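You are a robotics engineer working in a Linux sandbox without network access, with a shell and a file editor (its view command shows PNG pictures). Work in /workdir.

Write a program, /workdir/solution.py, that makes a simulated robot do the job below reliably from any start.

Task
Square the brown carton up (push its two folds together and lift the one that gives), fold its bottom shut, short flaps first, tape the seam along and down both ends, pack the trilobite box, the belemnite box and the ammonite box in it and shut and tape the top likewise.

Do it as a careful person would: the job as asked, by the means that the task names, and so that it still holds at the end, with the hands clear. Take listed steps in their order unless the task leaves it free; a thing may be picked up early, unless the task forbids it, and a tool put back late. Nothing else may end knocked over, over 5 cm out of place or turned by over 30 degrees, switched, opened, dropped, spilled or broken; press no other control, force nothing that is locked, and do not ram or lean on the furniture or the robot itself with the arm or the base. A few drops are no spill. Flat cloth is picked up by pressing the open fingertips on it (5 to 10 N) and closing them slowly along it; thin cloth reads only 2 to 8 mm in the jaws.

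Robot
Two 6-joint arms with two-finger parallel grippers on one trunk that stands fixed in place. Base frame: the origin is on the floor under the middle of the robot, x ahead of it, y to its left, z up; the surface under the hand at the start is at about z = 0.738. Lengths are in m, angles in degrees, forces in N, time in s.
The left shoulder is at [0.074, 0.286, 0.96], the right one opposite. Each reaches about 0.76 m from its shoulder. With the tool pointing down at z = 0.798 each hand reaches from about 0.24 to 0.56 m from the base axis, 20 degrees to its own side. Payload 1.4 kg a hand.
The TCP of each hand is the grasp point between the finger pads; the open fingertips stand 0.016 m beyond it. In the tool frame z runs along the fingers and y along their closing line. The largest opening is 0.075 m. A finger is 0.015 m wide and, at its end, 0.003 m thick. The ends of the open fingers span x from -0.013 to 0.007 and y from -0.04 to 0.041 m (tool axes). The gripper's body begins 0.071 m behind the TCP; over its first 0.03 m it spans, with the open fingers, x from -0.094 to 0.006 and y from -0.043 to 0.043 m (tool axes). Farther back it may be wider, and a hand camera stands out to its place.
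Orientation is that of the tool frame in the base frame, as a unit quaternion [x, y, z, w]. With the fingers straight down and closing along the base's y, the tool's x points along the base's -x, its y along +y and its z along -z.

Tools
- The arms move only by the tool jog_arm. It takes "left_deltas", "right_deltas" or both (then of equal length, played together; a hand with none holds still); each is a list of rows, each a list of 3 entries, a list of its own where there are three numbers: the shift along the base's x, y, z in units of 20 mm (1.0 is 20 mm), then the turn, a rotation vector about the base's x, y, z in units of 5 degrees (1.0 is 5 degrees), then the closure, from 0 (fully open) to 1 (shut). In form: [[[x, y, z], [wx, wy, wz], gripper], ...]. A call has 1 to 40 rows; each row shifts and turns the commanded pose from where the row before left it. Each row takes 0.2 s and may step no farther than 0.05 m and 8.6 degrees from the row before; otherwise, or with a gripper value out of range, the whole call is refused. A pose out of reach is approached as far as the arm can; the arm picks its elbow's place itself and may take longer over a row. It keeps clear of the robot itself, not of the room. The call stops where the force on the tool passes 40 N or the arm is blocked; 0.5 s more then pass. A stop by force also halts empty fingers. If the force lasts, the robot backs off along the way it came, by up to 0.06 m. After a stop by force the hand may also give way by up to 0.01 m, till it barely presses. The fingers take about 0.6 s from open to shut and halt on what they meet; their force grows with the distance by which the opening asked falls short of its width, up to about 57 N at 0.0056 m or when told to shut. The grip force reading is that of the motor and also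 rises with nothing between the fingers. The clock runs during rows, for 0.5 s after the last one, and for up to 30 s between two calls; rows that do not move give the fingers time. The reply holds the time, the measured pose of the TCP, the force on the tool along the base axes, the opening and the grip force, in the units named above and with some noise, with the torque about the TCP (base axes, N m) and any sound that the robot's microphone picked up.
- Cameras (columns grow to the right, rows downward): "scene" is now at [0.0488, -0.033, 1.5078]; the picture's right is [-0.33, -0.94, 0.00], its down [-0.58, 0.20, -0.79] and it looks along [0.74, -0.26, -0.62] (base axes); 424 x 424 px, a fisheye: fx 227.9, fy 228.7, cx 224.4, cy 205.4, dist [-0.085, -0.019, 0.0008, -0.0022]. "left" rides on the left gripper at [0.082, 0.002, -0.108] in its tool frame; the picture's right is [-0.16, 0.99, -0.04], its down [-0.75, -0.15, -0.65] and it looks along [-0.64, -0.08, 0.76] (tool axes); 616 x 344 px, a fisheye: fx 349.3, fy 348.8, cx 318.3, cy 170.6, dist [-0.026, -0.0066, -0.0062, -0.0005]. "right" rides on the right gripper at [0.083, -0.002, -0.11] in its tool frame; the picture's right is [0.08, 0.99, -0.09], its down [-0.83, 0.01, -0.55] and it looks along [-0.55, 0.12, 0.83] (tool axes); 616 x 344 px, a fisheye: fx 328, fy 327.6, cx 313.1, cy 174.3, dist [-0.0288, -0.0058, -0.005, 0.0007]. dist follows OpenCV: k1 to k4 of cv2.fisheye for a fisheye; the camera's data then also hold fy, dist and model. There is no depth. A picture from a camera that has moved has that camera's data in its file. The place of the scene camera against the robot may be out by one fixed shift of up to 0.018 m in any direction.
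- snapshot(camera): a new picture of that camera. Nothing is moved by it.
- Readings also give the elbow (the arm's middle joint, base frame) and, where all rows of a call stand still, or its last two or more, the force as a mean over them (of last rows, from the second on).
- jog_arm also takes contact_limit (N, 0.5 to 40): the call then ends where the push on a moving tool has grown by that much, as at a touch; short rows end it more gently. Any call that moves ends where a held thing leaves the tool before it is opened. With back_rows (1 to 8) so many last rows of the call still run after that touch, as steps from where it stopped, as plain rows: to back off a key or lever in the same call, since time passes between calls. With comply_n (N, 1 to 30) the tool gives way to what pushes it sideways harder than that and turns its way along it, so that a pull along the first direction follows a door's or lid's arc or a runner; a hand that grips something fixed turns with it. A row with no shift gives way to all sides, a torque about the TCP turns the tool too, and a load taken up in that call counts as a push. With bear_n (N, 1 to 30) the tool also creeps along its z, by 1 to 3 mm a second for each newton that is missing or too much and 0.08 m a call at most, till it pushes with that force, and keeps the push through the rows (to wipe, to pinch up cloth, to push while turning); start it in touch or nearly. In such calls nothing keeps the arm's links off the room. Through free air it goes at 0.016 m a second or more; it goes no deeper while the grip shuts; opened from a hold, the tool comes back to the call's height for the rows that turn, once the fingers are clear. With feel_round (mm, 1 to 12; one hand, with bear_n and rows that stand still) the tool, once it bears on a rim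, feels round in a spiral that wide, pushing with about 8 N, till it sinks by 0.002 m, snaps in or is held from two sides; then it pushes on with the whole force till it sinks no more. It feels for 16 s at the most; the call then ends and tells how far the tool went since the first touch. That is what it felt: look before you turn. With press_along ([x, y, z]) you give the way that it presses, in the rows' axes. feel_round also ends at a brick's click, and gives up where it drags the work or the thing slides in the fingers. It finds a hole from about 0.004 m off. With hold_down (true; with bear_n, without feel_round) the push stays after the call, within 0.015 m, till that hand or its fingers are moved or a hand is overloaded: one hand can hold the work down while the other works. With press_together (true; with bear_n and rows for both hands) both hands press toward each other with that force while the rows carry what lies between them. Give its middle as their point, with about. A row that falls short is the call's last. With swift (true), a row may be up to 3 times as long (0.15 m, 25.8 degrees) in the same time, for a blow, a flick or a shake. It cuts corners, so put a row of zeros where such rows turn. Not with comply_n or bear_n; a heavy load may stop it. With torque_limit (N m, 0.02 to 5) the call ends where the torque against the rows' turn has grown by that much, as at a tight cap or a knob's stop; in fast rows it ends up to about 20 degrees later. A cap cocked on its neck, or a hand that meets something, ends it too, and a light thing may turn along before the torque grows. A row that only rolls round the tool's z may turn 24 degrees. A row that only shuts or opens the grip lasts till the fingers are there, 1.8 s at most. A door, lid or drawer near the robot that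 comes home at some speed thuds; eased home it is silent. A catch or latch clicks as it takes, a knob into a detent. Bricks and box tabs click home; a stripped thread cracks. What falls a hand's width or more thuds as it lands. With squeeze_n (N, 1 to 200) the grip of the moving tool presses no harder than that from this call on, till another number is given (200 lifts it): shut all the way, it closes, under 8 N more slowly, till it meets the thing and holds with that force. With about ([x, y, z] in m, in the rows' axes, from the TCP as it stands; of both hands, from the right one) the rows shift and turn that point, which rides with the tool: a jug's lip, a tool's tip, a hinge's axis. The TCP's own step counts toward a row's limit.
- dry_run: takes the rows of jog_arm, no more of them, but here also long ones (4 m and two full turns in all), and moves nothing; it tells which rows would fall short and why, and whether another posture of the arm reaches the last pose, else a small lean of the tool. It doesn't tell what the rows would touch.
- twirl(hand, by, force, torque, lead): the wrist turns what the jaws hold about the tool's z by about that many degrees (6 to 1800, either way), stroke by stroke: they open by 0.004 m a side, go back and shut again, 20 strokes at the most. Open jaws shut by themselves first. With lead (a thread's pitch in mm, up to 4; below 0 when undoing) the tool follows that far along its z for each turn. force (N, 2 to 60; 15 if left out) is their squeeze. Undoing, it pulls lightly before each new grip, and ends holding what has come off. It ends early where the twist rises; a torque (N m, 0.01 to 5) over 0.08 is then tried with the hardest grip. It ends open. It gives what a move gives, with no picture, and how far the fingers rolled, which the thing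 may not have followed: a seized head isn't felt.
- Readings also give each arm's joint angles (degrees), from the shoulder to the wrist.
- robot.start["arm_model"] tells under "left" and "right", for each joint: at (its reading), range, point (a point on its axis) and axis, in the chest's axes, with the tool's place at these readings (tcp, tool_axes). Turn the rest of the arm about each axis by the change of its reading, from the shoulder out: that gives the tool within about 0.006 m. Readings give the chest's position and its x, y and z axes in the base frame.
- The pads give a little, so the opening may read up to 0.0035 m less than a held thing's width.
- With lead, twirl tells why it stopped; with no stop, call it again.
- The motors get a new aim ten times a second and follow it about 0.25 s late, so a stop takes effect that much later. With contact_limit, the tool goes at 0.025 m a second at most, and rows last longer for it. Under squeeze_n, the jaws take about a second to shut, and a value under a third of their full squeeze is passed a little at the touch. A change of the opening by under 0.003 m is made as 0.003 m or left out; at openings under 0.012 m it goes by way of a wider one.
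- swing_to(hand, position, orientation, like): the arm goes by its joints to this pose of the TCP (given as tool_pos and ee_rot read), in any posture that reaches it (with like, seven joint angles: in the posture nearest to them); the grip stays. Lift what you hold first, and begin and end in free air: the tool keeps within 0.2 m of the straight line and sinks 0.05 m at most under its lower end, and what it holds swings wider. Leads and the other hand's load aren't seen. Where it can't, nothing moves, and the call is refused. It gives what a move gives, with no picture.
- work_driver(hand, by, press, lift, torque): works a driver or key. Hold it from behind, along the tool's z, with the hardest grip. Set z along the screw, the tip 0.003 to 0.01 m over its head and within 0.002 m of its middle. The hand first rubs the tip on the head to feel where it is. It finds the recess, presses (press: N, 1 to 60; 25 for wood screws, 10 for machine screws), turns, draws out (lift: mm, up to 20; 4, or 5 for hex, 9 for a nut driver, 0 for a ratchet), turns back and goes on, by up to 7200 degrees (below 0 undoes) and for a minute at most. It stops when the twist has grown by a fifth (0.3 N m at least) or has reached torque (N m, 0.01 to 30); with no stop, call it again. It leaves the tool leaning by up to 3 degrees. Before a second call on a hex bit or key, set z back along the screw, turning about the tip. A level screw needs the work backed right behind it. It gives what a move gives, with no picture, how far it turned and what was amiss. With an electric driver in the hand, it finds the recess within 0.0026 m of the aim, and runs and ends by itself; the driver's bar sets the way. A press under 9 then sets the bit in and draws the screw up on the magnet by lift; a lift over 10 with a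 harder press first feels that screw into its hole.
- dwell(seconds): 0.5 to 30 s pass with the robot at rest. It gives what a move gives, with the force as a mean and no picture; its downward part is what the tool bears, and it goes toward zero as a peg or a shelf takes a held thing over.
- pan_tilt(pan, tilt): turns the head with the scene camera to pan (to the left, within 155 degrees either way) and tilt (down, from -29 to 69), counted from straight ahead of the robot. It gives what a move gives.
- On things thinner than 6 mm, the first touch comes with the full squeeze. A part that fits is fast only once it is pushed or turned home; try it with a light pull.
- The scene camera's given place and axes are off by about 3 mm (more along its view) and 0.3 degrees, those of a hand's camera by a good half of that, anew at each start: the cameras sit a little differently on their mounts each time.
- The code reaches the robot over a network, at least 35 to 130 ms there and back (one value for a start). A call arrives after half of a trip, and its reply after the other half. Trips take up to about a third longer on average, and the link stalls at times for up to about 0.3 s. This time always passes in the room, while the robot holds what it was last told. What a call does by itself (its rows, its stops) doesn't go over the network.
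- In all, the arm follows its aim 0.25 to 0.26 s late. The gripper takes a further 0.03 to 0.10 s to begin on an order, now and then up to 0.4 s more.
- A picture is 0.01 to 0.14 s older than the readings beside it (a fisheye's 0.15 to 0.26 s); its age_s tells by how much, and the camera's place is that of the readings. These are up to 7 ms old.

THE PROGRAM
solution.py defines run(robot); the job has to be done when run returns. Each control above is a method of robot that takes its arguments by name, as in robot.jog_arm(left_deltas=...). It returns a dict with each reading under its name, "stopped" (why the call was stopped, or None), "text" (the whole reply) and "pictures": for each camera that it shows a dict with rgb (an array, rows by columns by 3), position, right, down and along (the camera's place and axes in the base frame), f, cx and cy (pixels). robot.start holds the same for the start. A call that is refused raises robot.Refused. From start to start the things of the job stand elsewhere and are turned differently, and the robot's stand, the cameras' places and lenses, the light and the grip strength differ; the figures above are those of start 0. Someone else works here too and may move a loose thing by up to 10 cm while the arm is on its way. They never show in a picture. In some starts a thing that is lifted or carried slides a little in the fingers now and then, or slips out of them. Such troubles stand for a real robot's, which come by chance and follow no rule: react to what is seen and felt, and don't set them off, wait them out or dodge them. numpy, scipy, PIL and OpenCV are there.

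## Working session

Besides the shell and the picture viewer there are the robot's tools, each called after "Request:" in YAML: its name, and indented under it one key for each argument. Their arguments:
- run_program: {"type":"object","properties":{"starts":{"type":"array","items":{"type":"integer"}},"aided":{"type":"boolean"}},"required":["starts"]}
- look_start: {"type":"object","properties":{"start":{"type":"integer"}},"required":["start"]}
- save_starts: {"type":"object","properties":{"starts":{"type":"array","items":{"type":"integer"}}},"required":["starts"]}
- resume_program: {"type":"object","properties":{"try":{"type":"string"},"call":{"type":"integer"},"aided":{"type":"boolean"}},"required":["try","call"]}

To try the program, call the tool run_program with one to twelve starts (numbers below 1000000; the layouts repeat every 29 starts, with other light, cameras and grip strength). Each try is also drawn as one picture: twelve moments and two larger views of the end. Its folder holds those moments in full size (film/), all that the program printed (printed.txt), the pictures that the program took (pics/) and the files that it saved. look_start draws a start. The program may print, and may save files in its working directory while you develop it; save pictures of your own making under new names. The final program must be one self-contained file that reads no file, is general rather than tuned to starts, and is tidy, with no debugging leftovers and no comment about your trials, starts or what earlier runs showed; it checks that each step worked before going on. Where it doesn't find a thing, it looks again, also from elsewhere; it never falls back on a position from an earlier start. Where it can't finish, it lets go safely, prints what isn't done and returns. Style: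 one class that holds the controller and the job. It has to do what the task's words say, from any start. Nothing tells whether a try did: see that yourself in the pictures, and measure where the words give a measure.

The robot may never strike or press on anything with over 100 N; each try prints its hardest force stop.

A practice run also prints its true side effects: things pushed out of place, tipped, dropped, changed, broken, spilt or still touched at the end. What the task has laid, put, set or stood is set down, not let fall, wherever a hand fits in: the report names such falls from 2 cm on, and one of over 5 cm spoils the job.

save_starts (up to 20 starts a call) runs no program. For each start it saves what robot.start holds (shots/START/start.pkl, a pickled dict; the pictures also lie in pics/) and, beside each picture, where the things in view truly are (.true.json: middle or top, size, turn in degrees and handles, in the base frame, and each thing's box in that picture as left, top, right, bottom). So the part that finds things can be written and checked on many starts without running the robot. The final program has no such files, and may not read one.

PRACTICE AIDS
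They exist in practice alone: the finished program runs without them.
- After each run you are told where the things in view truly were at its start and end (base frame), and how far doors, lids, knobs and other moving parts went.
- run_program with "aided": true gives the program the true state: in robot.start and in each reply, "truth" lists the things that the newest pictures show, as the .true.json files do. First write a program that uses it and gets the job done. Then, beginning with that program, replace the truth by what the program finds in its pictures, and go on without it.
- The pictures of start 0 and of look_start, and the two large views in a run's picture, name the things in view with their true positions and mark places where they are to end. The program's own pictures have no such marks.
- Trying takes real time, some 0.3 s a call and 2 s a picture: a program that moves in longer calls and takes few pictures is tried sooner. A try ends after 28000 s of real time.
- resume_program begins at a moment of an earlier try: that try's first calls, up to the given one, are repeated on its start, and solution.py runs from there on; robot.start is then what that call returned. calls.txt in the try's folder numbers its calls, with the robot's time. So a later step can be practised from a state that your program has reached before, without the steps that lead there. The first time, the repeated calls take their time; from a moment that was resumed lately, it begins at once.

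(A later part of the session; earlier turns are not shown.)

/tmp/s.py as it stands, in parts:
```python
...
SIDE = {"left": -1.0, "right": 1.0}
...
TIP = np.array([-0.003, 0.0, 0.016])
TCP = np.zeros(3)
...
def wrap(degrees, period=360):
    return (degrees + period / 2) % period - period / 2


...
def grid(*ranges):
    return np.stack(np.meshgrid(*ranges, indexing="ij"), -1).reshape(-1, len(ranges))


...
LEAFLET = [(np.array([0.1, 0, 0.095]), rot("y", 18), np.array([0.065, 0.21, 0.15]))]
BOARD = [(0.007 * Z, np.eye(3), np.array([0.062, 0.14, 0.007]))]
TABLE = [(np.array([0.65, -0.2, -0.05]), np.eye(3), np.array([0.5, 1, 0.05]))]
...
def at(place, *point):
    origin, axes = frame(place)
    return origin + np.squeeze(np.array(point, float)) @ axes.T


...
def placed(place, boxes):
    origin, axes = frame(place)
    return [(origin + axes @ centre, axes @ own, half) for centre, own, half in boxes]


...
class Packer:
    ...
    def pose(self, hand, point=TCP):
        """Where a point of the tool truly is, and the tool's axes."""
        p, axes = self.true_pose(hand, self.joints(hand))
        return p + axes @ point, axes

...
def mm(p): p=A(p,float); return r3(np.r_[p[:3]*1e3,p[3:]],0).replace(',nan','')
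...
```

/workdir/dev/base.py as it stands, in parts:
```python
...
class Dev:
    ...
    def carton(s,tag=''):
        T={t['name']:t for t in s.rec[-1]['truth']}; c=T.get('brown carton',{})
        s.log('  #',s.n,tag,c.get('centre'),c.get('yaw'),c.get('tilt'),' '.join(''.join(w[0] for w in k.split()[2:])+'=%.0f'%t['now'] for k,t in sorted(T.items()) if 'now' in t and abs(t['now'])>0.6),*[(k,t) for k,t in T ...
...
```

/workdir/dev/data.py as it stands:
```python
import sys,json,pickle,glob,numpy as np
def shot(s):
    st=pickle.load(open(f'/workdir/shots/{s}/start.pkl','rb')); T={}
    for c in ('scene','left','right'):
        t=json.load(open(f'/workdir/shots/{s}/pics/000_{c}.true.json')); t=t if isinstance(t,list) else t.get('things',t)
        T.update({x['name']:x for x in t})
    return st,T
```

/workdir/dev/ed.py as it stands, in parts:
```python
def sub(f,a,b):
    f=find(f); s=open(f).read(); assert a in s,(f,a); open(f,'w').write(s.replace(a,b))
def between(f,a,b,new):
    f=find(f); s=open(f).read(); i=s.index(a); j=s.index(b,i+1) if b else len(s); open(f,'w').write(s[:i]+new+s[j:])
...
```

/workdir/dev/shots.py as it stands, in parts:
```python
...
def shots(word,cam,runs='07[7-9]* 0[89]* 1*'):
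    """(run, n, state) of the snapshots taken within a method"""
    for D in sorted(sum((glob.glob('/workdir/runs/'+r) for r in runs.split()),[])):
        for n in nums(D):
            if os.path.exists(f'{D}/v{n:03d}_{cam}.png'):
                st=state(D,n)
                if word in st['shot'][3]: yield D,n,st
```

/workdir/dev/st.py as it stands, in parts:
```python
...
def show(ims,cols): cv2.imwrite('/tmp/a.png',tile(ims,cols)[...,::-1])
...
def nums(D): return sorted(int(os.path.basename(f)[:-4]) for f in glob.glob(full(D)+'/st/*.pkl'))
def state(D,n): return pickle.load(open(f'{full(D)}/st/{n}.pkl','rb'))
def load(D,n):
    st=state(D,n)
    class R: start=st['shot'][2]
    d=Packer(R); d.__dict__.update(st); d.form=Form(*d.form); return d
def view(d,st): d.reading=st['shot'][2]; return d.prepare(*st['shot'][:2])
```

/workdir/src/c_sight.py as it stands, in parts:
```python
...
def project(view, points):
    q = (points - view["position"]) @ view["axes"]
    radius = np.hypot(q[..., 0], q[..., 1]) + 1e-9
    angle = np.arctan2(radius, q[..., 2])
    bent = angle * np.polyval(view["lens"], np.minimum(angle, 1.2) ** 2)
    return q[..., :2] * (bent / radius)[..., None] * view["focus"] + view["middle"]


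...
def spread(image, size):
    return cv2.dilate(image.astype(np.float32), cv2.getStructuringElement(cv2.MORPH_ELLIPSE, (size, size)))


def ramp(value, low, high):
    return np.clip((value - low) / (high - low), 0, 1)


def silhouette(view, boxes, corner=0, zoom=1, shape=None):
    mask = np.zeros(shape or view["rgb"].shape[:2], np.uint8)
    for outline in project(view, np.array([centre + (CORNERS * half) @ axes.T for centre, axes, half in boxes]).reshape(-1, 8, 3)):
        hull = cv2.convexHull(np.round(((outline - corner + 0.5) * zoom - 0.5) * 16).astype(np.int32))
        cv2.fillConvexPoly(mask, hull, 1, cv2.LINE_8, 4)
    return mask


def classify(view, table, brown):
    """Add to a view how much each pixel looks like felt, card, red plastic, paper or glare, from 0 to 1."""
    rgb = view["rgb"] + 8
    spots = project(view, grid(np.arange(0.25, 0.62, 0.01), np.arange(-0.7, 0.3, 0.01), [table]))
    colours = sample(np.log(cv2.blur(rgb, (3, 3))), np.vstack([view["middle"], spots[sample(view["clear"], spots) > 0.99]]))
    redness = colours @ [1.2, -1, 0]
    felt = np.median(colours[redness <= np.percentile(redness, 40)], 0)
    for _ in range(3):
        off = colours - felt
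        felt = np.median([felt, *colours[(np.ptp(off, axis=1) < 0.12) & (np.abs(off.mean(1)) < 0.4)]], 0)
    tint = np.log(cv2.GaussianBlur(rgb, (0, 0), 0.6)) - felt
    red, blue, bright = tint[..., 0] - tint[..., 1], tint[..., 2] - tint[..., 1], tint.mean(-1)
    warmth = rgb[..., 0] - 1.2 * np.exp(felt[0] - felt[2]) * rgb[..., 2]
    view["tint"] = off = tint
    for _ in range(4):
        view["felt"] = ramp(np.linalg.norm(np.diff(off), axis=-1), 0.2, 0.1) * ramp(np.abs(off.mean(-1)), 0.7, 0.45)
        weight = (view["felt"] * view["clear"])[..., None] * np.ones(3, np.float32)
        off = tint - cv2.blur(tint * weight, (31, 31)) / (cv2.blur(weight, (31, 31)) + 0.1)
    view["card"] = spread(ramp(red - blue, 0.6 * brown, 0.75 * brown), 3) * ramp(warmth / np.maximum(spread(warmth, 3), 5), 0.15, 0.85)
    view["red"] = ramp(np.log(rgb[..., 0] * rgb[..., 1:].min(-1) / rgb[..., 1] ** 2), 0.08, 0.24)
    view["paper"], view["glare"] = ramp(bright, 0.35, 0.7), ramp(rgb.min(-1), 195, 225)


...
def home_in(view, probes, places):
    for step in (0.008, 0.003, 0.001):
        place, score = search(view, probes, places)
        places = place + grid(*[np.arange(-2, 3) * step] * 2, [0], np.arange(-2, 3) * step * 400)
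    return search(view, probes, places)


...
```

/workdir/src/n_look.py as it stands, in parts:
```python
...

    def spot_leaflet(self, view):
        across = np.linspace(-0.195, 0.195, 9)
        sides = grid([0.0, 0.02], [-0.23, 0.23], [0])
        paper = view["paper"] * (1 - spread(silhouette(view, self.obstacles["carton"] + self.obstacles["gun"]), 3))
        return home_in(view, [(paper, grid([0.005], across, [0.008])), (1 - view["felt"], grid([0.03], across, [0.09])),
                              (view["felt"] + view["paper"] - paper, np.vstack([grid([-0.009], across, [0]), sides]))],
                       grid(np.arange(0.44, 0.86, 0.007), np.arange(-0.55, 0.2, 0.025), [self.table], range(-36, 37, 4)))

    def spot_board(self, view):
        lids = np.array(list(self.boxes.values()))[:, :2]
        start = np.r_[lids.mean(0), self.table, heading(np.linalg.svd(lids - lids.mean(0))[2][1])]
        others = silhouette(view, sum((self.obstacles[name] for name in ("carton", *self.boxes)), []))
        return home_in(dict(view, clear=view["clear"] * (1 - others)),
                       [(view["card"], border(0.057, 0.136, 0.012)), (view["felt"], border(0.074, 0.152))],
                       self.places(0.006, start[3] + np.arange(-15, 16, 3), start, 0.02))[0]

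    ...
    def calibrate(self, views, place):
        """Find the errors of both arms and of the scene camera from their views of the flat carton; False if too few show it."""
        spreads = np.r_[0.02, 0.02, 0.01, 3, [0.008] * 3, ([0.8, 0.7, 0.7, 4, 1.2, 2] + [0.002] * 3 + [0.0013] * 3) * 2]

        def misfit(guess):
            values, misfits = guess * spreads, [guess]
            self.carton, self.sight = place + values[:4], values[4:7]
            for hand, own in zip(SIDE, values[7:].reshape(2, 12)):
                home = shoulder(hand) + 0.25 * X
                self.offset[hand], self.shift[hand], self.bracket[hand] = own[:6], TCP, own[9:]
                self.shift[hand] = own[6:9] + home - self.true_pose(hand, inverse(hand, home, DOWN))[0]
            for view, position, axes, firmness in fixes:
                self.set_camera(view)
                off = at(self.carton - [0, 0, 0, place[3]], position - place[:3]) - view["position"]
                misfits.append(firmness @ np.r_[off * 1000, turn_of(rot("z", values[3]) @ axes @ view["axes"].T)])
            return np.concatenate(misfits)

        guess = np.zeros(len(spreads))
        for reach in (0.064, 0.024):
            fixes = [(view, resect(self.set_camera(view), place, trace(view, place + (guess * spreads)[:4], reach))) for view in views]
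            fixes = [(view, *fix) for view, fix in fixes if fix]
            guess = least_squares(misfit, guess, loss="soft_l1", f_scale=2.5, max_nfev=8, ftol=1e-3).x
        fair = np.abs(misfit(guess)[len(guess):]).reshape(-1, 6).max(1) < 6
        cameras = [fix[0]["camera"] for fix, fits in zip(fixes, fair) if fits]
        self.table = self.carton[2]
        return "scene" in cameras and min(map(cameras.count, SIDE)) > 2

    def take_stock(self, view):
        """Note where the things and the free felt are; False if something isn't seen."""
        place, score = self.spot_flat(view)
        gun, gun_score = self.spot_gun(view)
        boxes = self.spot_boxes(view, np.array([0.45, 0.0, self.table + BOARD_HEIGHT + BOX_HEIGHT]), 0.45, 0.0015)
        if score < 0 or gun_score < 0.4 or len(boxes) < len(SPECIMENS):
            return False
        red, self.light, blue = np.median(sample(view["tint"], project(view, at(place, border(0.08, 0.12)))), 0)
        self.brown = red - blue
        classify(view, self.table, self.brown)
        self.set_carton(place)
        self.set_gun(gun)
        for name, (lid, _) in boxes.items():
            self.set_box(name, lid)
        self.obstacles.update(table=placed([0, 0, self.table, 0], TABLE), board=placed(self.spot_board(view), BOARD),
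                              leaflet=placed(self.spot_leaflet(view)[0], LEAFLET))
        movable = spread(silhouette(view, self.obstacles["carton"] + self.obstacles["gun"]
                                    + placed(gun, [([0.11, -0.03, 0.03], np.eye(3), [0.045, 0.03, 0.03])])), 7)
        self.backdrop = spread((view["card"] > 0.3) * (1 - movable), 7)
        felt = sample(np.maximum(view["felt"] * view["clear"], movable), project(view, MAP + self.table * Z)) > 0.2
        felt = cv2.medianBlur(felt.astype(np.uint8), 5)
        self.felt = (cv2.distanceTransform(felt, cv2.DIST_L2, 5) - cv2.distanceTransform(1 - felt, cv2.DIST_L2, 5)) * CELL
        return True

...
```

```bash
cd /workdir && cat src/q_pack.py; cat dev/dev3.py dev/mk2.sh dev/re dev/sum dev/lr dev/ed.py; tail -12 solution.py
```

```text
    # ------------------------------------------------------------------ the boxes

    def hold_ease(self, hand, holds, above=0.07, **instead):
        """The ease of these holds on a box and of lifting it so far."""
        ease = np.minimum(self.ease(hand, *box_pose(holds), touch=("table", "board", *self.boxes), opening=0.056, **instead),
                          self.margin(hand, *box_pose(holds, above), TIP) / 15)
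        return np.minimum(ease, 0.3 + ease / 4) - np.abs(holds[..., 4]) / 70

    def slot(self, name):
        """The hold with which a box is set down in the carton."""
        along, tilt = SLOTS[name]
        return np.r_[at(self.carton, -0.015, along, 2 * CARD + BOX_HEIGHT + abs(tilt) / 3000), self.carton[3], tilt, HOLDS[STRAIGHT][0, 5:]]

    def free_places(self, name):
        """Places between the arms where a box can stand, on the felt or within the board's rim."""
        places = grid(np.arange(0.23, 0.55, 0.02), np.arange(-0.14, 0.17, 0.02), [self.table], range(0, 180, 20))
        outline, (middle, axes, half) = CORNERS[1::2] * [0.04, 0.025, 0.01], self.obstacles["board"][0]
        within = (half - np.abs((at_all(places, outline) - middle) @ axes))[..., :2].min((1, 2)) > 0.018
        outline = np.vstack([outline, border(0.04, 0.025, 0.01, 3)])
        things, felt = self.room(places, outline, name, "board")
        free = (things > 0.02) & (within | (felt > 0.015) & (self.room(places, outline, name)[0] > 0.018))
        return (places + np.outer(BOX_HEIGHT + BOARD_HEIGHT * within, [0, 0, 1, 0]))[free]

    def plan_box(self, name):
        """The hand and its hold for a box; and a hold on the table, if the right hand can't take it as it has to go in."""
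        holds, rest = HOLDS + np.r_[self.boxes[name], 0, 0, 0], {name: []}
        takes = {hand: self.hold_ease(hand, holds, **rest) for hand in SIDE}
        straight = takes["right"] - 9 * ~STRAIGHT
        options = [(straight.max() + 0.1, "right", holds[straight.argmax()], None)]
        if straight.max() > 0.12:
            return options[0]
        places = self.free_places(name)[:, None] @ np.eye(4, 7)
        onward = self.hold_ease("right", places + HOLDS[STRAIGHT], **rest).max(1)
        fair = np.nonzero(onward > onward.max() - 0.3)[0]
        places, onward = (values[fair[::len(fair) // 250 + 1]] for values in (places, onward))
        for hand in SIDE:
            picks = np.repeat(np.argsort(-takes[hand])[:8], 2)
            puts = places + HOLDS[picks] * [0, 0, 0, 0, 0, 1, 1] + np.arange(len(picks))[:, None] % 2 * [0, 0, 0, 180, 0, 0, 0]
            ease = np.broadcast_arrays(takes[hand][picks], self.hold_ease(hand, puts, **rest), onward[:, None])
            ease = np.min(ease, 0) + sum(ease) / 20 - np.linalg.norm((places - holds[0])[..., :2], axis=-1) / 4
            where, pick = np.unravel_index(ease.argmax(), ease.shape)
            options.append((ease.max(), hand, holds[picks[pick]], puts[where, pick]))
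        return max(options, key=lambda option: option[0])

    def find_box(self, name):
        """Look for a box from the head, with the arms out of the way."""
        for out in (45, 80):
            self.rest(*SIDE, out=out)
            view = self.look()
            found = self.spot_boxes(view, np.array([0.45, -0.1, self.table + BOX_HEIGHT]), 0.55, 0.0015)
            for other in set(found) & set(self.boxes):
                lid = found[other][0]
                if box_distance(lid[:3] - 0.03 * Z, self.obstacles["board"][0]) < 0:
                    lid[:3] = ground(view, project(view, lid[:3]), lid[2] + BOARD_HEIGHT)
                self.set_box(other, lid)
            if name in found:
                return
        raise Trouble(f"the {name} box isn't to be seen")

    def take_box(self, name, hand, hold):
        """Look at a box from close by and pick it up; False if that didn't work."""
        self.closure[hand] = 0.0
        self.travel({hand: box_pose(hold, 0.065)}, pause=2)
        seen = self.spot_boxes(self.look(hand), hold[:3], 0.08, 0.0007).get(name)
        if seen is None:
            self.find_box(name)
            return False
        place = np.r_[seen[0][:3], hold[3] + wrap(seen[0][3] - hold[3], 180)]
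        self.set_box(name, place)
        if apart(place - hold[:4]) > 0.02:
            return False
        hold, self.closure[hand] = np.r_[place, hold[4:]], 1 - 0.066 / OPENING
        self.move(hand, box_pose(hold, 0.027))
        self.settle(hand, within=0.002, tries=2)
        self.move(hand, box_pose(hold), step=0.01)
        balls = np.c_[at(place, grid([-0.024, 0.024], [-0.009, 0.009], [-0.018])), [0.018] * 4]
        return self.pick_up(hand, name, (0.04, 0.058), BOX_WEIGHT, balls[:, :3].mean(0), balls, 25) and self.nudge(hand, 0.05 * Z, step=0.015)

    def stow(self, name):
        """Set the box in the right hand down in the carton; the near flap passes between the hand and its camera."""
        for aside in (0, 0, 0.008, -0.008, 0):
            axes = frame(self.carton)[1]
            inward = axes @ [0.007, -0.5 * SLOTS[name][0], 0]
            p, own = box_pose(self.slot(name))
            self.travel({"right": (p + inward + 0.185 * Z, own)})
            if self.track() > 0.015:
                continue
            p, own = box_pose(self.slot(name))
            way = [(p + aside * axes[:, 1] + share * inward + height * Z, own) for share, height in ((1, 0.175), (0.5, 0.11), (0, 0.04))]
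            self.move("right", way[0])
            self.settle("right", within=0.003, tries=2)
            self.move("right", *way[1:], step=0.02)
            if self.miss("right")[2] < 0.012:
                self.settle("right", within=0.003, tries=2)
                self.nudge("right", -0.04 * Z, -Z, step=0.008)
            if self.miss("right")[2] < 0.012:
                self.let_go("right", self.width("right") + 0.007)
                self.move("right", (way[2][0] - 0.04 * Z - 0.025 * own[:, 2], own), *way[1::-1], step=0.02)
                self.peek("right")
                return
            self.move("right", *way[::-1], step=0.02)
        raise Trouble(f"the {name} box doesn't go into the carton")

    def pack(self, name):
        """Set a box down in the carton, by way of the table if need be."""
        self.shove(self.spot, 0.035)
        for aside in (0.05, 0.09):
            if self.plan_box(name)[0] < 0:
                self.shove(self.spot - [aside / 3, aside, 0, 0])
        for _ in range(9):
            _, hand, hold, relay = self.plan_box(name)
            self.rest(MATE[hand])
            try:
                if not self.take_box(name, hand, hold):
                    continue
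                if relay is None:
                    self.stow(name)
                    del self.boxes[name]
                    return
                self.put_down(hand, *box_pose(relay), TIP)
                self.set_box(name, relay[:4])
            except Slip:
                self.find_box(name)
        raise Trouble(f"the {name} box can't be packed")

    def peek(self, camera="scene"):
        pass

    def note(self, *what):
        pass

    # ------------------------------------------------------------------ the job

    def steps(self):
        return [("finding the things", self.survey),
                ("choosing a spot", lambda: setattr(self, "spot", self.choose_spot())),
                ("squaring the carton up", self.square_up),
                ("turning its bottom up", self.stand_up),
                ("folding the bottom", self.fold_flaps),
                ("taping the bottom", self.tape),
                ("tipping the carton over", self.lay_down),
                ("standing it upright", self.stand_up),
                *[(f"packing the {name} box", lambda name=name: self.pack(name)) for name in SPECIMENS],
                ("folding the top", self.fold_flaps),
                ("taping the top", self.tape),
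                ("putting the tape gun back", lambda: self.carry_gun(self.gun_home))]

    def withdraw(self):
        """Put back what is held, let go of the carton and take the hands away."""
        for hand in SIDE:
            with suppress(Trouble, self.robot.Refused):
                self.nudge(hand, TCP)
                if hand in self.taken:
                    self.put_down(hand, *self.taken[hand][2])
                else:
                    self.jaws(hand, max(self.width(hand), 0.03))
                    self.nudge(hand, 0.02 * Z - 0.04 * self.aim[hand][1][:, 2])
                self.rest(hand)

    def work(self):
        steps = self.steps()
        try:
            while steps:
                steps[0][1]()
                del steps[0]
        except (Trouble, self.robot.Refused) as trouble:
            print(f"Stopped: {trouble}. Not done: {', '.join(name for name, _ in steps)}.")
        self.withdraw()


def run(robot):
    Packer(robot).work()


import pickle, glob, time, sys
A=np.array
def r3(v,n=3): return str(np.round(np.asarray(v,float),n).tolist()).replace('.0,',',').replace('.0]',']').replace(', ',',').replace('-0,','0,').replace('-0]','0]')
def mm(p): p=A(p,float); return r3(np.r_[p[:3]*1e3,p[3:]],0).replace(',nan','')
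class Dev(Packer):
    SKIP=('robot','reading','logf','recf')
    def __init__(s,robot,run=None,n=None):
        s.n=0; s.truth={}; s.extra=''
        super().__init__(robot)
        if run: s.__dict__.update(pickle.load(open(glob.glob(f'/workdir/runs/{run}*/st/{n}.pkl')[0],'rb')))
        s.form=Form(*s.form); s.logf=open('log.txt','w'); import os; os.makedirs('st',exist_ok=True)
        for t in robot.start.get('truth') or []: s.truth[t['name']]=dict(t,n=s.n)
    def log(s,*a): print(*a,file=s.logf,flush=True)
    def peek(s,camera='scene'): s.call('snapshot',camera=camera)
    def note(s,*a): s.log('  note',*[('%.3g'%v if isinstance(v,float) else r3(v) if isinstance(v,np.ndarray) else v) for v in a])
    def track(s,*a):
        old=s.carton; r=super().track(*a); t=s.true_carton() if s.truth else None
        s.log('  seen',mm(s.carton[:2]),'%.0f'%s.carton[3],'moved %.0f'%(r*1e3),'sk%.0f'%s.form.skew*int(abs(s.form.skew)>4.5),'q%.2f'%s.q,'' if t is None else 'err'+mm((s.carton-t[:4])[:2])+'%.0f'%wrap(s.carton[3]-t[3],180)); return r
    def match(s,*a):
        r=super().match(*a); s.q=r[2]; return r
    def go(s,first=0,last=99):
        try:
            for i,(name,f) in list(enumerate(s.steps()))[first:last+1]:
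                s.log('==',i,name,'call',s.n); s.began=s.n; f()
                if i!=1: s.peek()
            s.log('== DONE')
        except (Trouble,s.robot.Refused) as e: s.log('TROUBLE',e)
        except Exception as e:
            import traceback; s.log('TROUBLE crash',traceback.format_exc()[-500:].replace('\n',' '))
    def force(s,h,point=None):
        q=s.joints(h); point=s.aim[h][3] if point is None else point; t0=s.torques(h,q,TCP,point)[1]
        J=np.transpose([s.torques(h,q,e,point)[1]-t0 for e in np.eye(3)])*COMPLIANCE[:,None]
        return np.linalg.lstsq(J,q-s.goal[h]-COMPLIANCE*t0,rcond=None)[0]
    def where(s):
        f=sys._getframe(2); o=[]
        while f:
            if f.f_code.co_name not in('sweep','move','nudge','<lambda>','<listcomp>','call','play','look','run','<module>','wrapped') and 'self' in f.f_locals and f.f_locals['self'] is s: o.append(f.f_code.co_name)
            f=f.f_back
        return '<'.join(o[:2])
    def call(s,name,**a):
        r=super().call(name,**a); s.n+=1
        for t in r.get('truth') or []: s.truth[t['name']]=dict(t,n=s.n)
        if name in('snapshot','dwell'):
            st={k:v for k,v in s.__dict__.items() if k not in s.SKIP}; st['form']=tuple(s.form)
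            if name=='snapshot':
                c=a['camera']; d=r['pictures'][c]; st['shot']=(c,d,{k:v for k,v in s.reading.items() if k not in('pictures','text','truth')},s.where())
                cv2.imwrite(f'v{s.n:03d}_{c}.png',d['rgb'][...,::-1]); s.log('  #',s.n,c,s.change())
            pickle.dump(st,open(f'st/{s.n}.pkl','wb'))
        if name=='swing_to': s.log('  SWING',s.n,a['hand'],r.get('stopped'))
        if name=='jog_arm':
            ex=' '.join(k[:24]+':'+str(v)[:60] for k,v in r.items() if not k.startswith(('left_','right_','chest','head','left joints','right joints')) and k not in('t','text','truth','pictures','stopped') and v and 'so far' not in k and 'stopped' not in k)
            s.extra=('STOP '+r['stopped'][10:110] if r['stopped'] else '')+ex
        return r
    def play(s,paths,**o):
        aims={h:p[-1] for h,p in paths.items()}; warn={}
        for h,p in paths.items():
            P,R=A([a[0] for a in p]),A([a[1] for a in p]); m=s.margin(h,P,R).min()
            if m<0: warn[h[0]+':MARGIN']=round(m)
            for k,g in s.gaps(h,P,R,max(s.width(h)*bool(s.load[h][0]),(1-s.closure[h])*.075),len(paths)==1 and s.aim[MATE[h]],('table','carton','gun')).items():
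                if g.min()<0 and (k!='carton' or 'travel' in s.where()): warn[h[0]+':'+k]=round(g.min()*1e3)
        ok=super().play(paths,**o)
        if warn: s.extra+=' NEAR '+str(warn)
        s.log(s.n,f"t{s.reading['t']:.0f}",s.where(),' | '.join(f"{h[0]} {mm(s.pose(h,a[3])[0])} e{mm(s.pose(h,a[3])[0]-a[0]-a[1]@a[3])}{' F'+r3(s.force(h),0) if np.any(a[2]) else ''} w{s.width(h)*1e3:.0f} q{r3(s.joints(h),0)}" for h,a in aims.items()),s.extra+s.change())
        return ok
    def true_carton(s):
        T=s.truth; n=max(t.get('n',0) for t in T.values()); c=T['brown carton']; F={k[13:]:A(t['centre']) for k,t in T.items() if t.get('n',0)==n and k.startswith('brown') and 'centre' in t}
        P=[(F[a]+F[b])/2 for a,b in(('','back wall'),('left wall','right wall'),*[(f'{i} {e} flap',f'{j} {e} flap') for e in('top','bottom') for i,j in(('left','right'),('front','back'))]) if a in F and b in F]
        return np.r_[P[0] if P else [np.nan]*3,[wrap(c['yaw']+90),c['tilt']] if '' in F else [np.nan]*2]
    def change(s):
        T=s.truth
        if 'brown carton' not in T: return ''
        now={'C':mm(s.true_carton()),**{''.join(w[0] for w in k.split()[2:]):'%.0f'%(t['now']+1e-3) for k,t in T.items() if 'now' in t and 'back wall' not in k and 'right wall' not in k}}
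        now.update({k.split()[-1][:3] if 'box' not in k else k[:3]:mm(np.r_[t['centre'],t.get('yaw',0),t.get('tilt',0)]) for k,t in T.items() if 'brown' not in k and 'centre' in t})
        now={k:v.replace('-0','0') for k,v in now.items()}; old=getattr(s,'shown',now); s.shown=now
        return ''.join(f' {k}={v}' for k,v in now.items() if old.get(k,v)!=v)
def traced(*names):
    def short(v):
        if isinstance(v,tuple) and len(v)==4 and isinstance(v[2],list): v=(v[0],v[1],v[2][0],v[3])
        if isinstance(v,dict): return '{'+' '.join(f'{k[:4]}:{short(x)}' for k,x in v.items())+'}' if 'rgb' not in v else 'view'
        if isinstance(v,np.ndarray): return mm(v) if v.ndim==1 and len(v)>2 else 'z'+r3(v[:,2],2)+'x'+r3(v[:,0],2) if v.shape==(3,3) else r3(v) if v.size<3 else '..'
        if isinstance(v,(tuple,list)): return '('+' '.join(map(short,v[:6]))+')'
        return '%.3g'%v if isinstance(v,(float,np.floating)) else str(v)[:12]
    for name in names:
        def make(name):
            def wrapped(s,*a,**k):
                t=time.process_time(); r=getattr(Packer,name)(s,*a,**k); t=time.process_time()-t
                s.log('!',name,short(r),'%.1fs'%t if t>.5 else ''); return r
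            return wrapped
        setattr(Dev,name,make(name))
#!/bin/bash
cd /workdir; (cat src/*.py dev/dev3.py; cat) > solution.py; python3 -c "import solution"
#!/bin/bash
cd /workdir; sed -n '/^traced(/,$p' solution.py > /tmp/body.py && dev/mk2.sh < /tmp/body.py
#!/usr/bin/env python3
"""sum [n | run numbers] : a few lines for each of the last n runs"""
import sys,glob,re,collections,numpy as np
R=sorted(glob.glob('/workdir/runs/*_start*')); a=sys.argv[1:] or ['1']
R=R[-int(a[0]):] if len(a[0])<3 else [r for r in R if r.split('/')[-1][:3] in a]
for D in R:
    try: L=open(D+'/log.txt').read().splitlines()
    except OSError: print(D[14:],open(D+'/printed.txt').read()[-300:]); continue
    step='';out=[];E=[];marks=[];n=0;near={};c=collections.Counter();t=0
    for l in L:
        m=re.match(r'(\d+) t(\d+) (\S+)',l)
        if m: n,t,w=int(m[1]),m[2],m[3]
        if l.startswith('=='): step=l.split()[1]; marks.append(l.split()[-1])
        m=re.search(r'seen.*moved (\d+).*q(\S+) ?(err\[(-?\d+),(-?\d+)\](\S+))?',l)
        if m:
            if m[3] and (m[6]!='nan' or int(step)>2): E.append((int(m[4]),int(m[5])))
            if float(m[2])<.6 or int(m[1])>25 or m[3] and (m[6]!='nan' or int(step)>2) and np.hypot(*E[-1])>13: out.append(f'{n}:seen mv{m[1]} q{m[2]} {m[3] or ""}')
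        if 'STOP' in l: out.append(f'{n}:{w} '+l[l.index('STOP'):][:70])
        if 'out of reach' in l: out.append(f'{n}:{w} reach')
        if 'thud' in l: out.append(f'{n}:thud')
        if l.startswith('TROUBLE'): out.append(l[-260:])
        if l.startswith('!') and l.split()[2:3]==['False']: c[step+l.split()[1]+'F']+=1
        if l.startswith('! lay_strip'): c['strips']+=1
        if l.startswith('! plan_box'): c['picks']+=1
        if l.startswith('! plan_stand'): c['stands']+=1
        if l.startswith('! plan_short'): c['shorts']+=1
        if l.startswith('! plan_long'): c['longs']+=1
        if 'travel<flank' in l: c['flanks']+=1
        if l.startswith('  note [') and 'is_taped' in w:
            v=eval(l[7:]); out.append('tape%d/%.2f'%(len(v),min(v+[9])))
        for k,v in re.findall(r"'(\w:[^']*)': (-\d+)",l):
            if int(v)<-8 and 'pick_up' not in w and not('put_down' in w and 'board' in k): near[w.split('<')[-1][:7]+k[:5]]=v
    norm=dict(strips=4,stands=2,shorts=4,longs=4)
    print(D[14:],f'L{int(D.split("start")[1])%29} t{t}','['+' '.join(marks[2:])+']','err',np.median(E,0) if E else '',*[f'{k}={v}' for k,v in c.items() if norm.get(k)!=v],*[k+v for k,v in near.items()])
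    if out: print('    '+'; '.join(out if len(out)<14 else out[:11]+['...']+out[-2:]))
#!/bin/bash
# lr RUN from to : log lines of these calls
awk -v a=$2 -v b=$3 '/^[0-9]+ t/{n=$1} n>=a&&n<=b' $(ls -d /workdir/runs/*$1* | tail -n 1)/log.txt | sed -E "s/ w0//g; s/sweep<//; s/<(fold_flaps|lay_strip|shove|pack|square_up)//; s/ (ftf|btf|ltf|rtf)=-?[0-4]\b//g; s/ +/ /g; ${Q:-s/ q\[[^]]*\]//g}" | grep -vE "^ # [0-9]* (scene|left|right) *$|${4:-settle}" | cut -c1-${W:-180}
def sub(f,a,b):
    f=find(f); s=open(f).read(); assert a in s,(f,a); open(f,'w').write(s.replace(a,b))
def between(f,a,b,new):
    f=find(f); s=open(f).read(); i=s.index(a); j=s.index(b,i+1) if b else len(s); open(f,'w').write(s[:i]+new+s[j:])
def find(f):
    import glob; return f if '/' in f else glob.glob(f'/workdir/src/{f}*')[0]
def add(f,new): open(find(f),'a').write(new)
        if isinstance(v,(tuple,list)): return '('+' '.join(map(short,v[:6]))+')'
        return '%.3g'%v if isinstance(v,(float,np.floating)) else str(v)[:12]
    for name in names:
        def make(name):
            def wrapped(s,*a,**k):
                t=time.process_time(); r=getattr(Packer,name)(s,*a,**k); t=time.process_time()-t
                s.log('!',name,short(r),'%.1fs'%t if t>.5 else ''); return r
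            return wrapped
        setattr(Dev,name,make(name))
traced('lay_strip','plan_box','plan_stand','plan_long','plan_short','is_open','prise','choose_spot','flat_place')
def run(robot):
    Dev(robot).go()
```

```bash
cd /workdir && cat dev/shots.py dev/t_cal.py dev/st.py dev/py; ls dev; ls runs | tail -12
```

```text
from st import *
def shots(word,cam,runs='07[7-9]* 0[89]* 1*'):
    """(run, n, state) of the snapshots taken within a method"""
    for D in sorted(sum((glob.glob('/workdir/runs/'+r) for r in runs.split()),[])):
        for n in nums(D):
            if os.path.exists(f'{D}/v{n:03d}_{cam}.png'):
                st=state(D,n)
                if word in st['shot'][3]: yield D,n,st
from st import *
ims=[]
def pic(v,*layers):
    im=(v['rgb']*(.55+.45*v['card'][...,None])).astype(np.uint8).copy()
    for vv,pl,col in layers:
        for p in project(vv,at(pl,flat_outline()[0])): cv2.circle(im,(int(p[0]),int(p[1])),2,col,-1)
    ims.append(cv2.resize(im,None,fx=.55,fy=.55,interpolation=cv2.INTER_AREA))
R0=S.resect; OK=[]
def rs(v,place,shown):
    f=R0(v,place,shown); OK.append(int(f is not None))
    if not f or os.environ.get('ALL'): pic(v,(v,shown,(255,0,0)),*([(dict(v,position=f[0],axes=f[1]),place,(0,255,0))] if f else []))
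    return f
S.resect=rs
def replay(D):
    S_=[st for st in (state(D,n) for n in nums(D) if n<100) if 'shot' in st and 'survey' in st['shot'][3]]; it=iter(S_)
    class R: start=S_[0]['shot'][2]
    class P(Packer):
        travel=rest=call=lambda *a,**k:0
        def look(s,c='scene'):
            x=next(it)
            while x['shot'][0]!=c: x=next(it)
            return view(s,x)
        def take_stock(s,v):
            r=Packer.take_stock(s,v)
            if not r: print('NOSTOCK',round(s.spot_flat(v)[1],2),round(s.spot_gun(v)[1],2),len(s.spot_boxes(v,np.array([.45,0,s.table+.044]),.45,.0015)),end=' ')
            return r
    d=P(R); del OK[:]
    try: d.survey()
    except StopIteration: print('AGAIN',end=' ')
    d.truth=S_[-1]['truth']; d.scene=view(d,S_[0]); return d
if __name__=='__main__':
  for D in sys.argv[1:]:
    d=replay(D); T=d.truth; c=T['brown carton']; tp=np.r_[c['centre'][:2],c['centre'][2]-.002,c['yaw']+90]; tp[:3]=at(tp,0,-.07,0); e=d.carton-tp; e[3]=wrap(e[3]); a=d.carton; d.track(d.scene)
    l=T['carton leaflet']; L=d.obstacles['leaflet'][0]
    print(D,'%.2f'%d.spot_flat(d.scene)[1],''.join(map(str,OK)),'err',mm(e),'track',mm((d.carton-a)[:2]),'gun',mm(d.gun[:2]-T['red tape gun']['centre'][:2]),'%.0f'%wrap(d.gun[3]-T['red tape gun']['yaw']),'box',mm(np.mean([b[:2]-T[k+' box']['centre'][:2] for k,b in d.boxes.items()],0)),'board',mm(d.obstacles['board'][0][0][:2]-T['loan board']['centre'][:2]),'leaf',mm(L[0][:2]-l['centre'][:2]),'%.0f'%wrap(heading(L[1][:,0])-l['yaw']-90))
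  if ims: show(ims[:9],3)
import sys,glob,pickle,os; sys.path[:0]=['/workdir','/workdir/dev']
from solution import *
import solution as S
def tile(ims,cols):
    h=max(i.shape[0] for i in ims); w=max(i.shape[1] for i in ims)
    W=np.zeros((-(-len(ims)//cols)*h,cols*w,3),np.uint8)
    for k,i in enumerate(ims): W[k//cols*h:k//cols*h+i.shape[0],k%cols*w:k%cols*w+i.shape[1]]=np.clip(i,0,255)
    return W
def show(ims,cols): cv2.imwrite('/tmp/a.png',tile(ims,cols)[...,::-1])
def full(D): return D if '/' in D else sorted(glob.glob(f'/workdir/runs/{D}*' if len(D)==3 else f'/workdir/runs/*{D}'))[-1]
def nums(D): return sorted(int(os.path.basename(f)[:-4]) for f in glob.glob(full(D)+'/st/*.pkl'))
def state(D,n): return pickle.load(open(f'{full(D)}/st/{n}.pkl','rb'))
def load(D,n):
    st=state(D,n)
    class R: start=st['shot'][2]
    d=Packer(R); d.__dict__.update(st); d.form=Form(*d.form); return d
def view(d,st): d.reading=st['shot'][2]; return d.prepare(*st['shot'][:2])
#!/bin/bash
cd /workdir; PYTHONPATH=$PYTHONPATH:/workdir/dev OMP_NUM_THREADS=1 OPENBLAS_NUM_THREADS=1 python3 "$@"
all.sh
base.py
crop.py
data.py
dev2.py
dev3.py
ed.py
exp038.py
fake.py
ident.py
kin.py
last.sh
lay.py
lg
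lr
mk.sh
mk2.sh
mont.py
plan.py
py
re
shots.py
show.py
st.py
sum
t_cal.py
t_hub.py
t_lay.py
t_pack.py
t_spot.py
t_stock.py
t_trk.py
viz.py
vt.py
077_start17
078_start2032
078_start2037
078_start2039
078_start2044
078_start2050
079_start2030
079_start2035
079_start2042
079_start2044
079_start2046
079_start2048
```

```bash
cd /workdir && cat dev/t_stock.py | head -30; ls shots | tr '\n' ' '; cat > dev/t_leaf.py <<'E'
from shots import *
ims=[]
for D,n,st in shots('survey','scene'):
    if n>10: continue
    d=load(D,n); v=view(d,st); d.take_stock(v); l=st['truth']['carton leaflet']
    p,s=d.spot_leaflet(v); L=placed(p,LEAFLET)[0]
    print(D[-4:],'%.2f'%s,mm(p),'err',mm(L[0][:2]-l['centre'][:2]),'%.0f'%wrap(p[3]-l['yaw']-90))
    im=v['rgb'].astype(np.uint8).copy()
    for q in project(v,at(p,grid([0],np.linspace(-.2,.2,9),[0]))): cv2.circle(im,(int(q[0]),int(q[1])),1,(255,0,0),-1)
    ims.append(im[20:220,40:340])
show(ims,4)
E
dev/py dev/t_leaf.py
```

```text
from st import *
import time
ims=[]
for s in map(int,sys.argv[1:]):
    D=f'/workdir/runs/049_start{s}'; N=nums(D); sts=[state(D,n) for n in N]; T={}
    for x in sts: T.update(x['truth'])
    class R: start=sts[0]['shot'][2]
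    class W(Packer):
        def rest(s,*a,**k): pass
        def call(s,*a,**k): pass
        def travel(s,*a,**k): pass
        def vantages(s,h,t,c): return [0]*sum(x['shot'][0]==h for x in q)
        def look(s,c='scene'):
            i=[k for k,x in enumerate(q) if x['shot'][0]==c][0]; return view(s,q.pop(i))
        def track(s):
            s.reading=sts[-1]['shot'][2]; v=s.prepare(*sts[-1]['shot'][:2]); p,ql=s.match(v,s.shape,s.carton); print('  track',round(apart(p,s.carton)*1e3,1),round(ql,2)); return 0
    q=[x for x in sts if 'shot' in x]
    d=W(R); t=time.process_time()
    try: d.survey()
    except (Trouble,IndexError) as e: print(s,'FAIL',e)
    if d.carton is None: 
        v=view(d,sts[0]); print(d.spot_flat(v),d.spot_gun(v),d.spot_boxes(v, np.array([0.45, 0.0, d.table + .044]), 0.45, 0.0015).keys()); continue
    c=T['brown carton']; tc=np.r_[c['centre'],c['yaw']+90]; tc=np.r_[at(tc,0,-.07,-.002),tc[3]]
    e=lambda p,k,dy=0,per=360: r3(np.r_[(p[:2]-T[k]['centre'][:2])*1e3,wrap(p[3]-T[k]['yaw']-dy,per)],0)
    print(s,'%.1fs'%(time.process_time()-t),'carton',mm(d.carton-tc),'gun',e(d.gun,'red tape gun'),*[k[:3]+e(d.boxes[k],k+' box',0,180) for k in d.boxes],'board',e(np.r_[d.obstacles['board'][0][0],heading(d.obstacles['board'][0][1][:,0])],'loan board',0,180),'brown %.2f'%d.brown)
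    v=view(d,sts[0]); im=cv2.resize(v['rgb'],None,fx=2,fy=2).astype(np.uint8)
    for k,b in d.obstacles.items():
        if k in('stand','table'): continue
        m=silhouette(v,b,0,2,im.shape[:2]); cv2.drawContours(im,cv2.findContours(m,1,1)[0],-1,(255,255,0),1)
    for cnt in cv2.findContours((d.felt>0).astype(np.uint8),1,1)[0]:
0 1 10 1001 1002 1003 1004 1005 1006 1007 1008 1009 1010 1011 1012 1013 1014 1015 1016 1017 1018 1019 1020 11 12 13 14 15 16 17 18 19 2 20 21 22 23 24 25 26 27 28 3 4 5 6 7 8 9 2032 1.02 [597,-262,740,-4] err [3,-7] 0Traceback (most recent call last):
  File "/workdir/dev/t_leaf.py", line 5, in <module>
    d=load(D,n); v=view(d,st); d.take_stock(v); l=st['truth']['carton leaflet']
                                                  ~~~~~~~~~~~^^^^^^^^^^^^^^^^^^
KeyError: 'carton leaflet'
```

View /tmp/a.png

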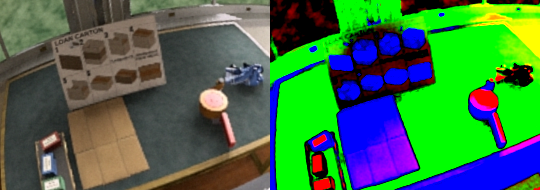

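```bash
cd /workdir && ls -d runs/049* | wc -l; dev/py - <<'E'
from ed import *
between('n_','    def spot_leaflet','    def spot_board','''    def spot_leaflet(self, view):
        across, felt = np.linspace(-0.195, 0.195, 9), view["felt"]
        others = spread(silhouette(view, self.obstacles["carton"] + self.obstacles["gun"] + self.obstacles["board"]), 3)
        return home_in(dict(view, clear=view["clear"] * (1 - others)),
                       [(1 - felt, grid([0.005], across, [0.008])), (1 - felt, grid([0.03], across, [0.09])),
                        (felt, grid([-0.009], across, [0])), (felt, grid([-0.02, 0, 0.02], [-0.235, 0.235], [0]))],
                       grid(np.arange(0.44, 0.86, 0.007), np.arange(-0.55, 0.2, 0.025), [self.table], range(-36, 37, 4)))

''')
sub('n_','''        self.obstacles.update(table=placed([0, 0, self.table, 0], TABLE), board=placed(self.spot_board(view), BOARD),
                              leaflet=placed(self.spot_leaflet(view)[0], LEAFLET))
''','''        self.obstacles.update(table=placed([0, 0, self.table, 0], TABLE), board=placed(self.spot_board(view), BOARD))
        self.obstacles["leaflet"] = placed(self.spot_leaflet(view)[0], LEAFLET)
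''')
E
dev/re; cat > dev/t_leaf.py <<'E'
from shots import *
import json
ims=[]
for D in sorted(glob.glob('/workdir/runs/049*')+glob.glob('/workdir/runs/07[7-9]*')+glob.glob('/workdir/runs/0[89]*')):
    N=[n for n in nums(D) if n<40]; T={}
    if not N: continue
    sts=[state(D,n) for n in N]
    for x in sts: T.update(x['truth'])
    st=sts[0]
    if 'shot' not in st or 'survey' not in st['shot'][3] or 'carton leaflet' not in T: continue
    class R: start=st['shot'][2]
    d=Packer(R); v=view(d,st)
    if not d.take_stock(v): print(D,'nostock'); continue
    l=T['carton leaflet']
    p,s=d.spot_leaflet(v); L=placed(p,LEAFLET)[0]; e=L[0][:2]-l['centre'][:2]
    print(D.split('start')[1],'%.2f'%s,mm(e),'%.0f'%wrap(p[3]-l['yaw']-90),end='; ')
    im=v['rgb'].astype(np.uint8).copy()
    for q in project(v,at(p,grid([0],np.linspace(-.2,.2,9),[0]))): cv2.circle(im,(int(q[0]),int(q[1])),1,(255,0,0),-1)
    if np.abs(e).max()>.035: ims.append(im[0:200,40:340])
if ims: show(ims,4)
E
dev/py dev/t_leaf.py; grep -n '"paper"' src/*.py
```

```text
7
2032 0.98 [2,-13] 1; 2037 1.00 [18,0] 0; 2039 1.00 [16,-12] 0; 2044 1.00 [-14,1] -0; 2050 1.00 [-8,15] 1; 2035 1.00 [13,-19] 1; 2044 1.00 [-14,1] -0; 2046 0.95 [5,-12] -2; 2048 0.87 [0,2] 3; src/c_sight.py:75:    view["paper"], view["glare"] = ramp(bright, 0.35, 0.7), ramp(rgb.min(-1), 195, 225)
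```

```bash
cd /workdir && dev/py - <<'E'
from ed import *
sub('c_','''    view["paper"], view["glare"] = ramp(bright, 0.35, 0.7), ramp(rgb.min(-1), 195, 225)''','''    view["glare"] = ramp(rgb.min(-1), 195, 225)''')
sub('c_','felt, card, red plastic, paper or glare','felt, card, red plastic or glare')
sub('c_','''    red, blue, bright = tint[..., 0] - tint[..., 1], tint[..., 2] - tint[..., 1], tint.mean(-1)
''','')
sub('c_','ramp(red - blue, 0.6','ramp(tint[..., 0] - tint[..., 2], 0.6')
sub('n_','''        self.table = self.carton[2]
''','''        self.table, self.aim = self.carton[2], {hand: (*self.pose(hand), TCP, TIP) for hand in SIDE}
''')
E
dev/re; Q=s/x/x/ W=260 dev/lr 079_start2035 68 99 | tail -14; cat dev/fake.py dev/all.sh
```

```text
#!/usr/bin/env python3
"""fake.py start|runNNN : plays solution.py on a perfect kinematic robot, prints warnings"""
import sys,os,json,pickle,glob,numpy as np; sys.path[:0]=['/workdir','/workdir/dev']; os.makedirs('/tmp/fake',exist_ok=True); os.chdir('/tmp/fake')
import solution as S
from data import shot
from scipy.spatial.transform import Rotation as Rot
class Fake:
    Refused=ValueError
    def __init__(s,st,T):
        s.r=dict(st,truth=list(T.values()),stopped=None); s.pic=s.r.pop('pictures'); s.r.pop('arm_model',0); s.start=dict(s.r)
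        s.c={h:(np.array(s.r[h+'_tool_pos']),S.from_quaternion(s.r[h+'_ee_rot'])) for h in S.SIDE}
    def jog_arm(s,**a):
        s.r['t']+=.65+.2*max(len(a.get(h+'_deltas',[])) for h in S.SIDE)
        for h in S.SIDE:
            for d,w,g in a.get(h+'_deltas',[]):
                p,R=s.c[h]; s.c[h]=p,R=p+np.array(d)*.02,S.turn_by(np.array(w)*5)@R
            if h+'_deltas' in a: s.r.update({h+'_tool_pos':p,h+'_ee_rot':Rot.from_matrix(R).as_quat(),h+'_joint angles':np.insert(S.inverse(h,p,R),2,0),h+'_grip_width':.075*(1-g)})
        return dict(s.r)
    def snapshot(s,camera): return dict(pictures={camera:s.pic[camera]})
    def __getattr__(s,k): return lambda **a: dict(s.r)
if __name__=='__main__':
    S.Packer.miss=lambda *a,**k:np.zeros(3)
    S.run(Fake(*shot(int(sys.argv[1])))); print(open('log.txt').read())
#!/bin/bash
cd /workdir; (dev/py dev/plan.py $(seq 0 2 28) > /tmp/p0.txt 2>&1 &  dev/py dev/plan.py $(seq 1 2 28) > /tmp/p1.txt 2>&1; wait); sort -n /tmp/p0.txt /tmp/p1.txt | cut -c1-${1:-170}
```

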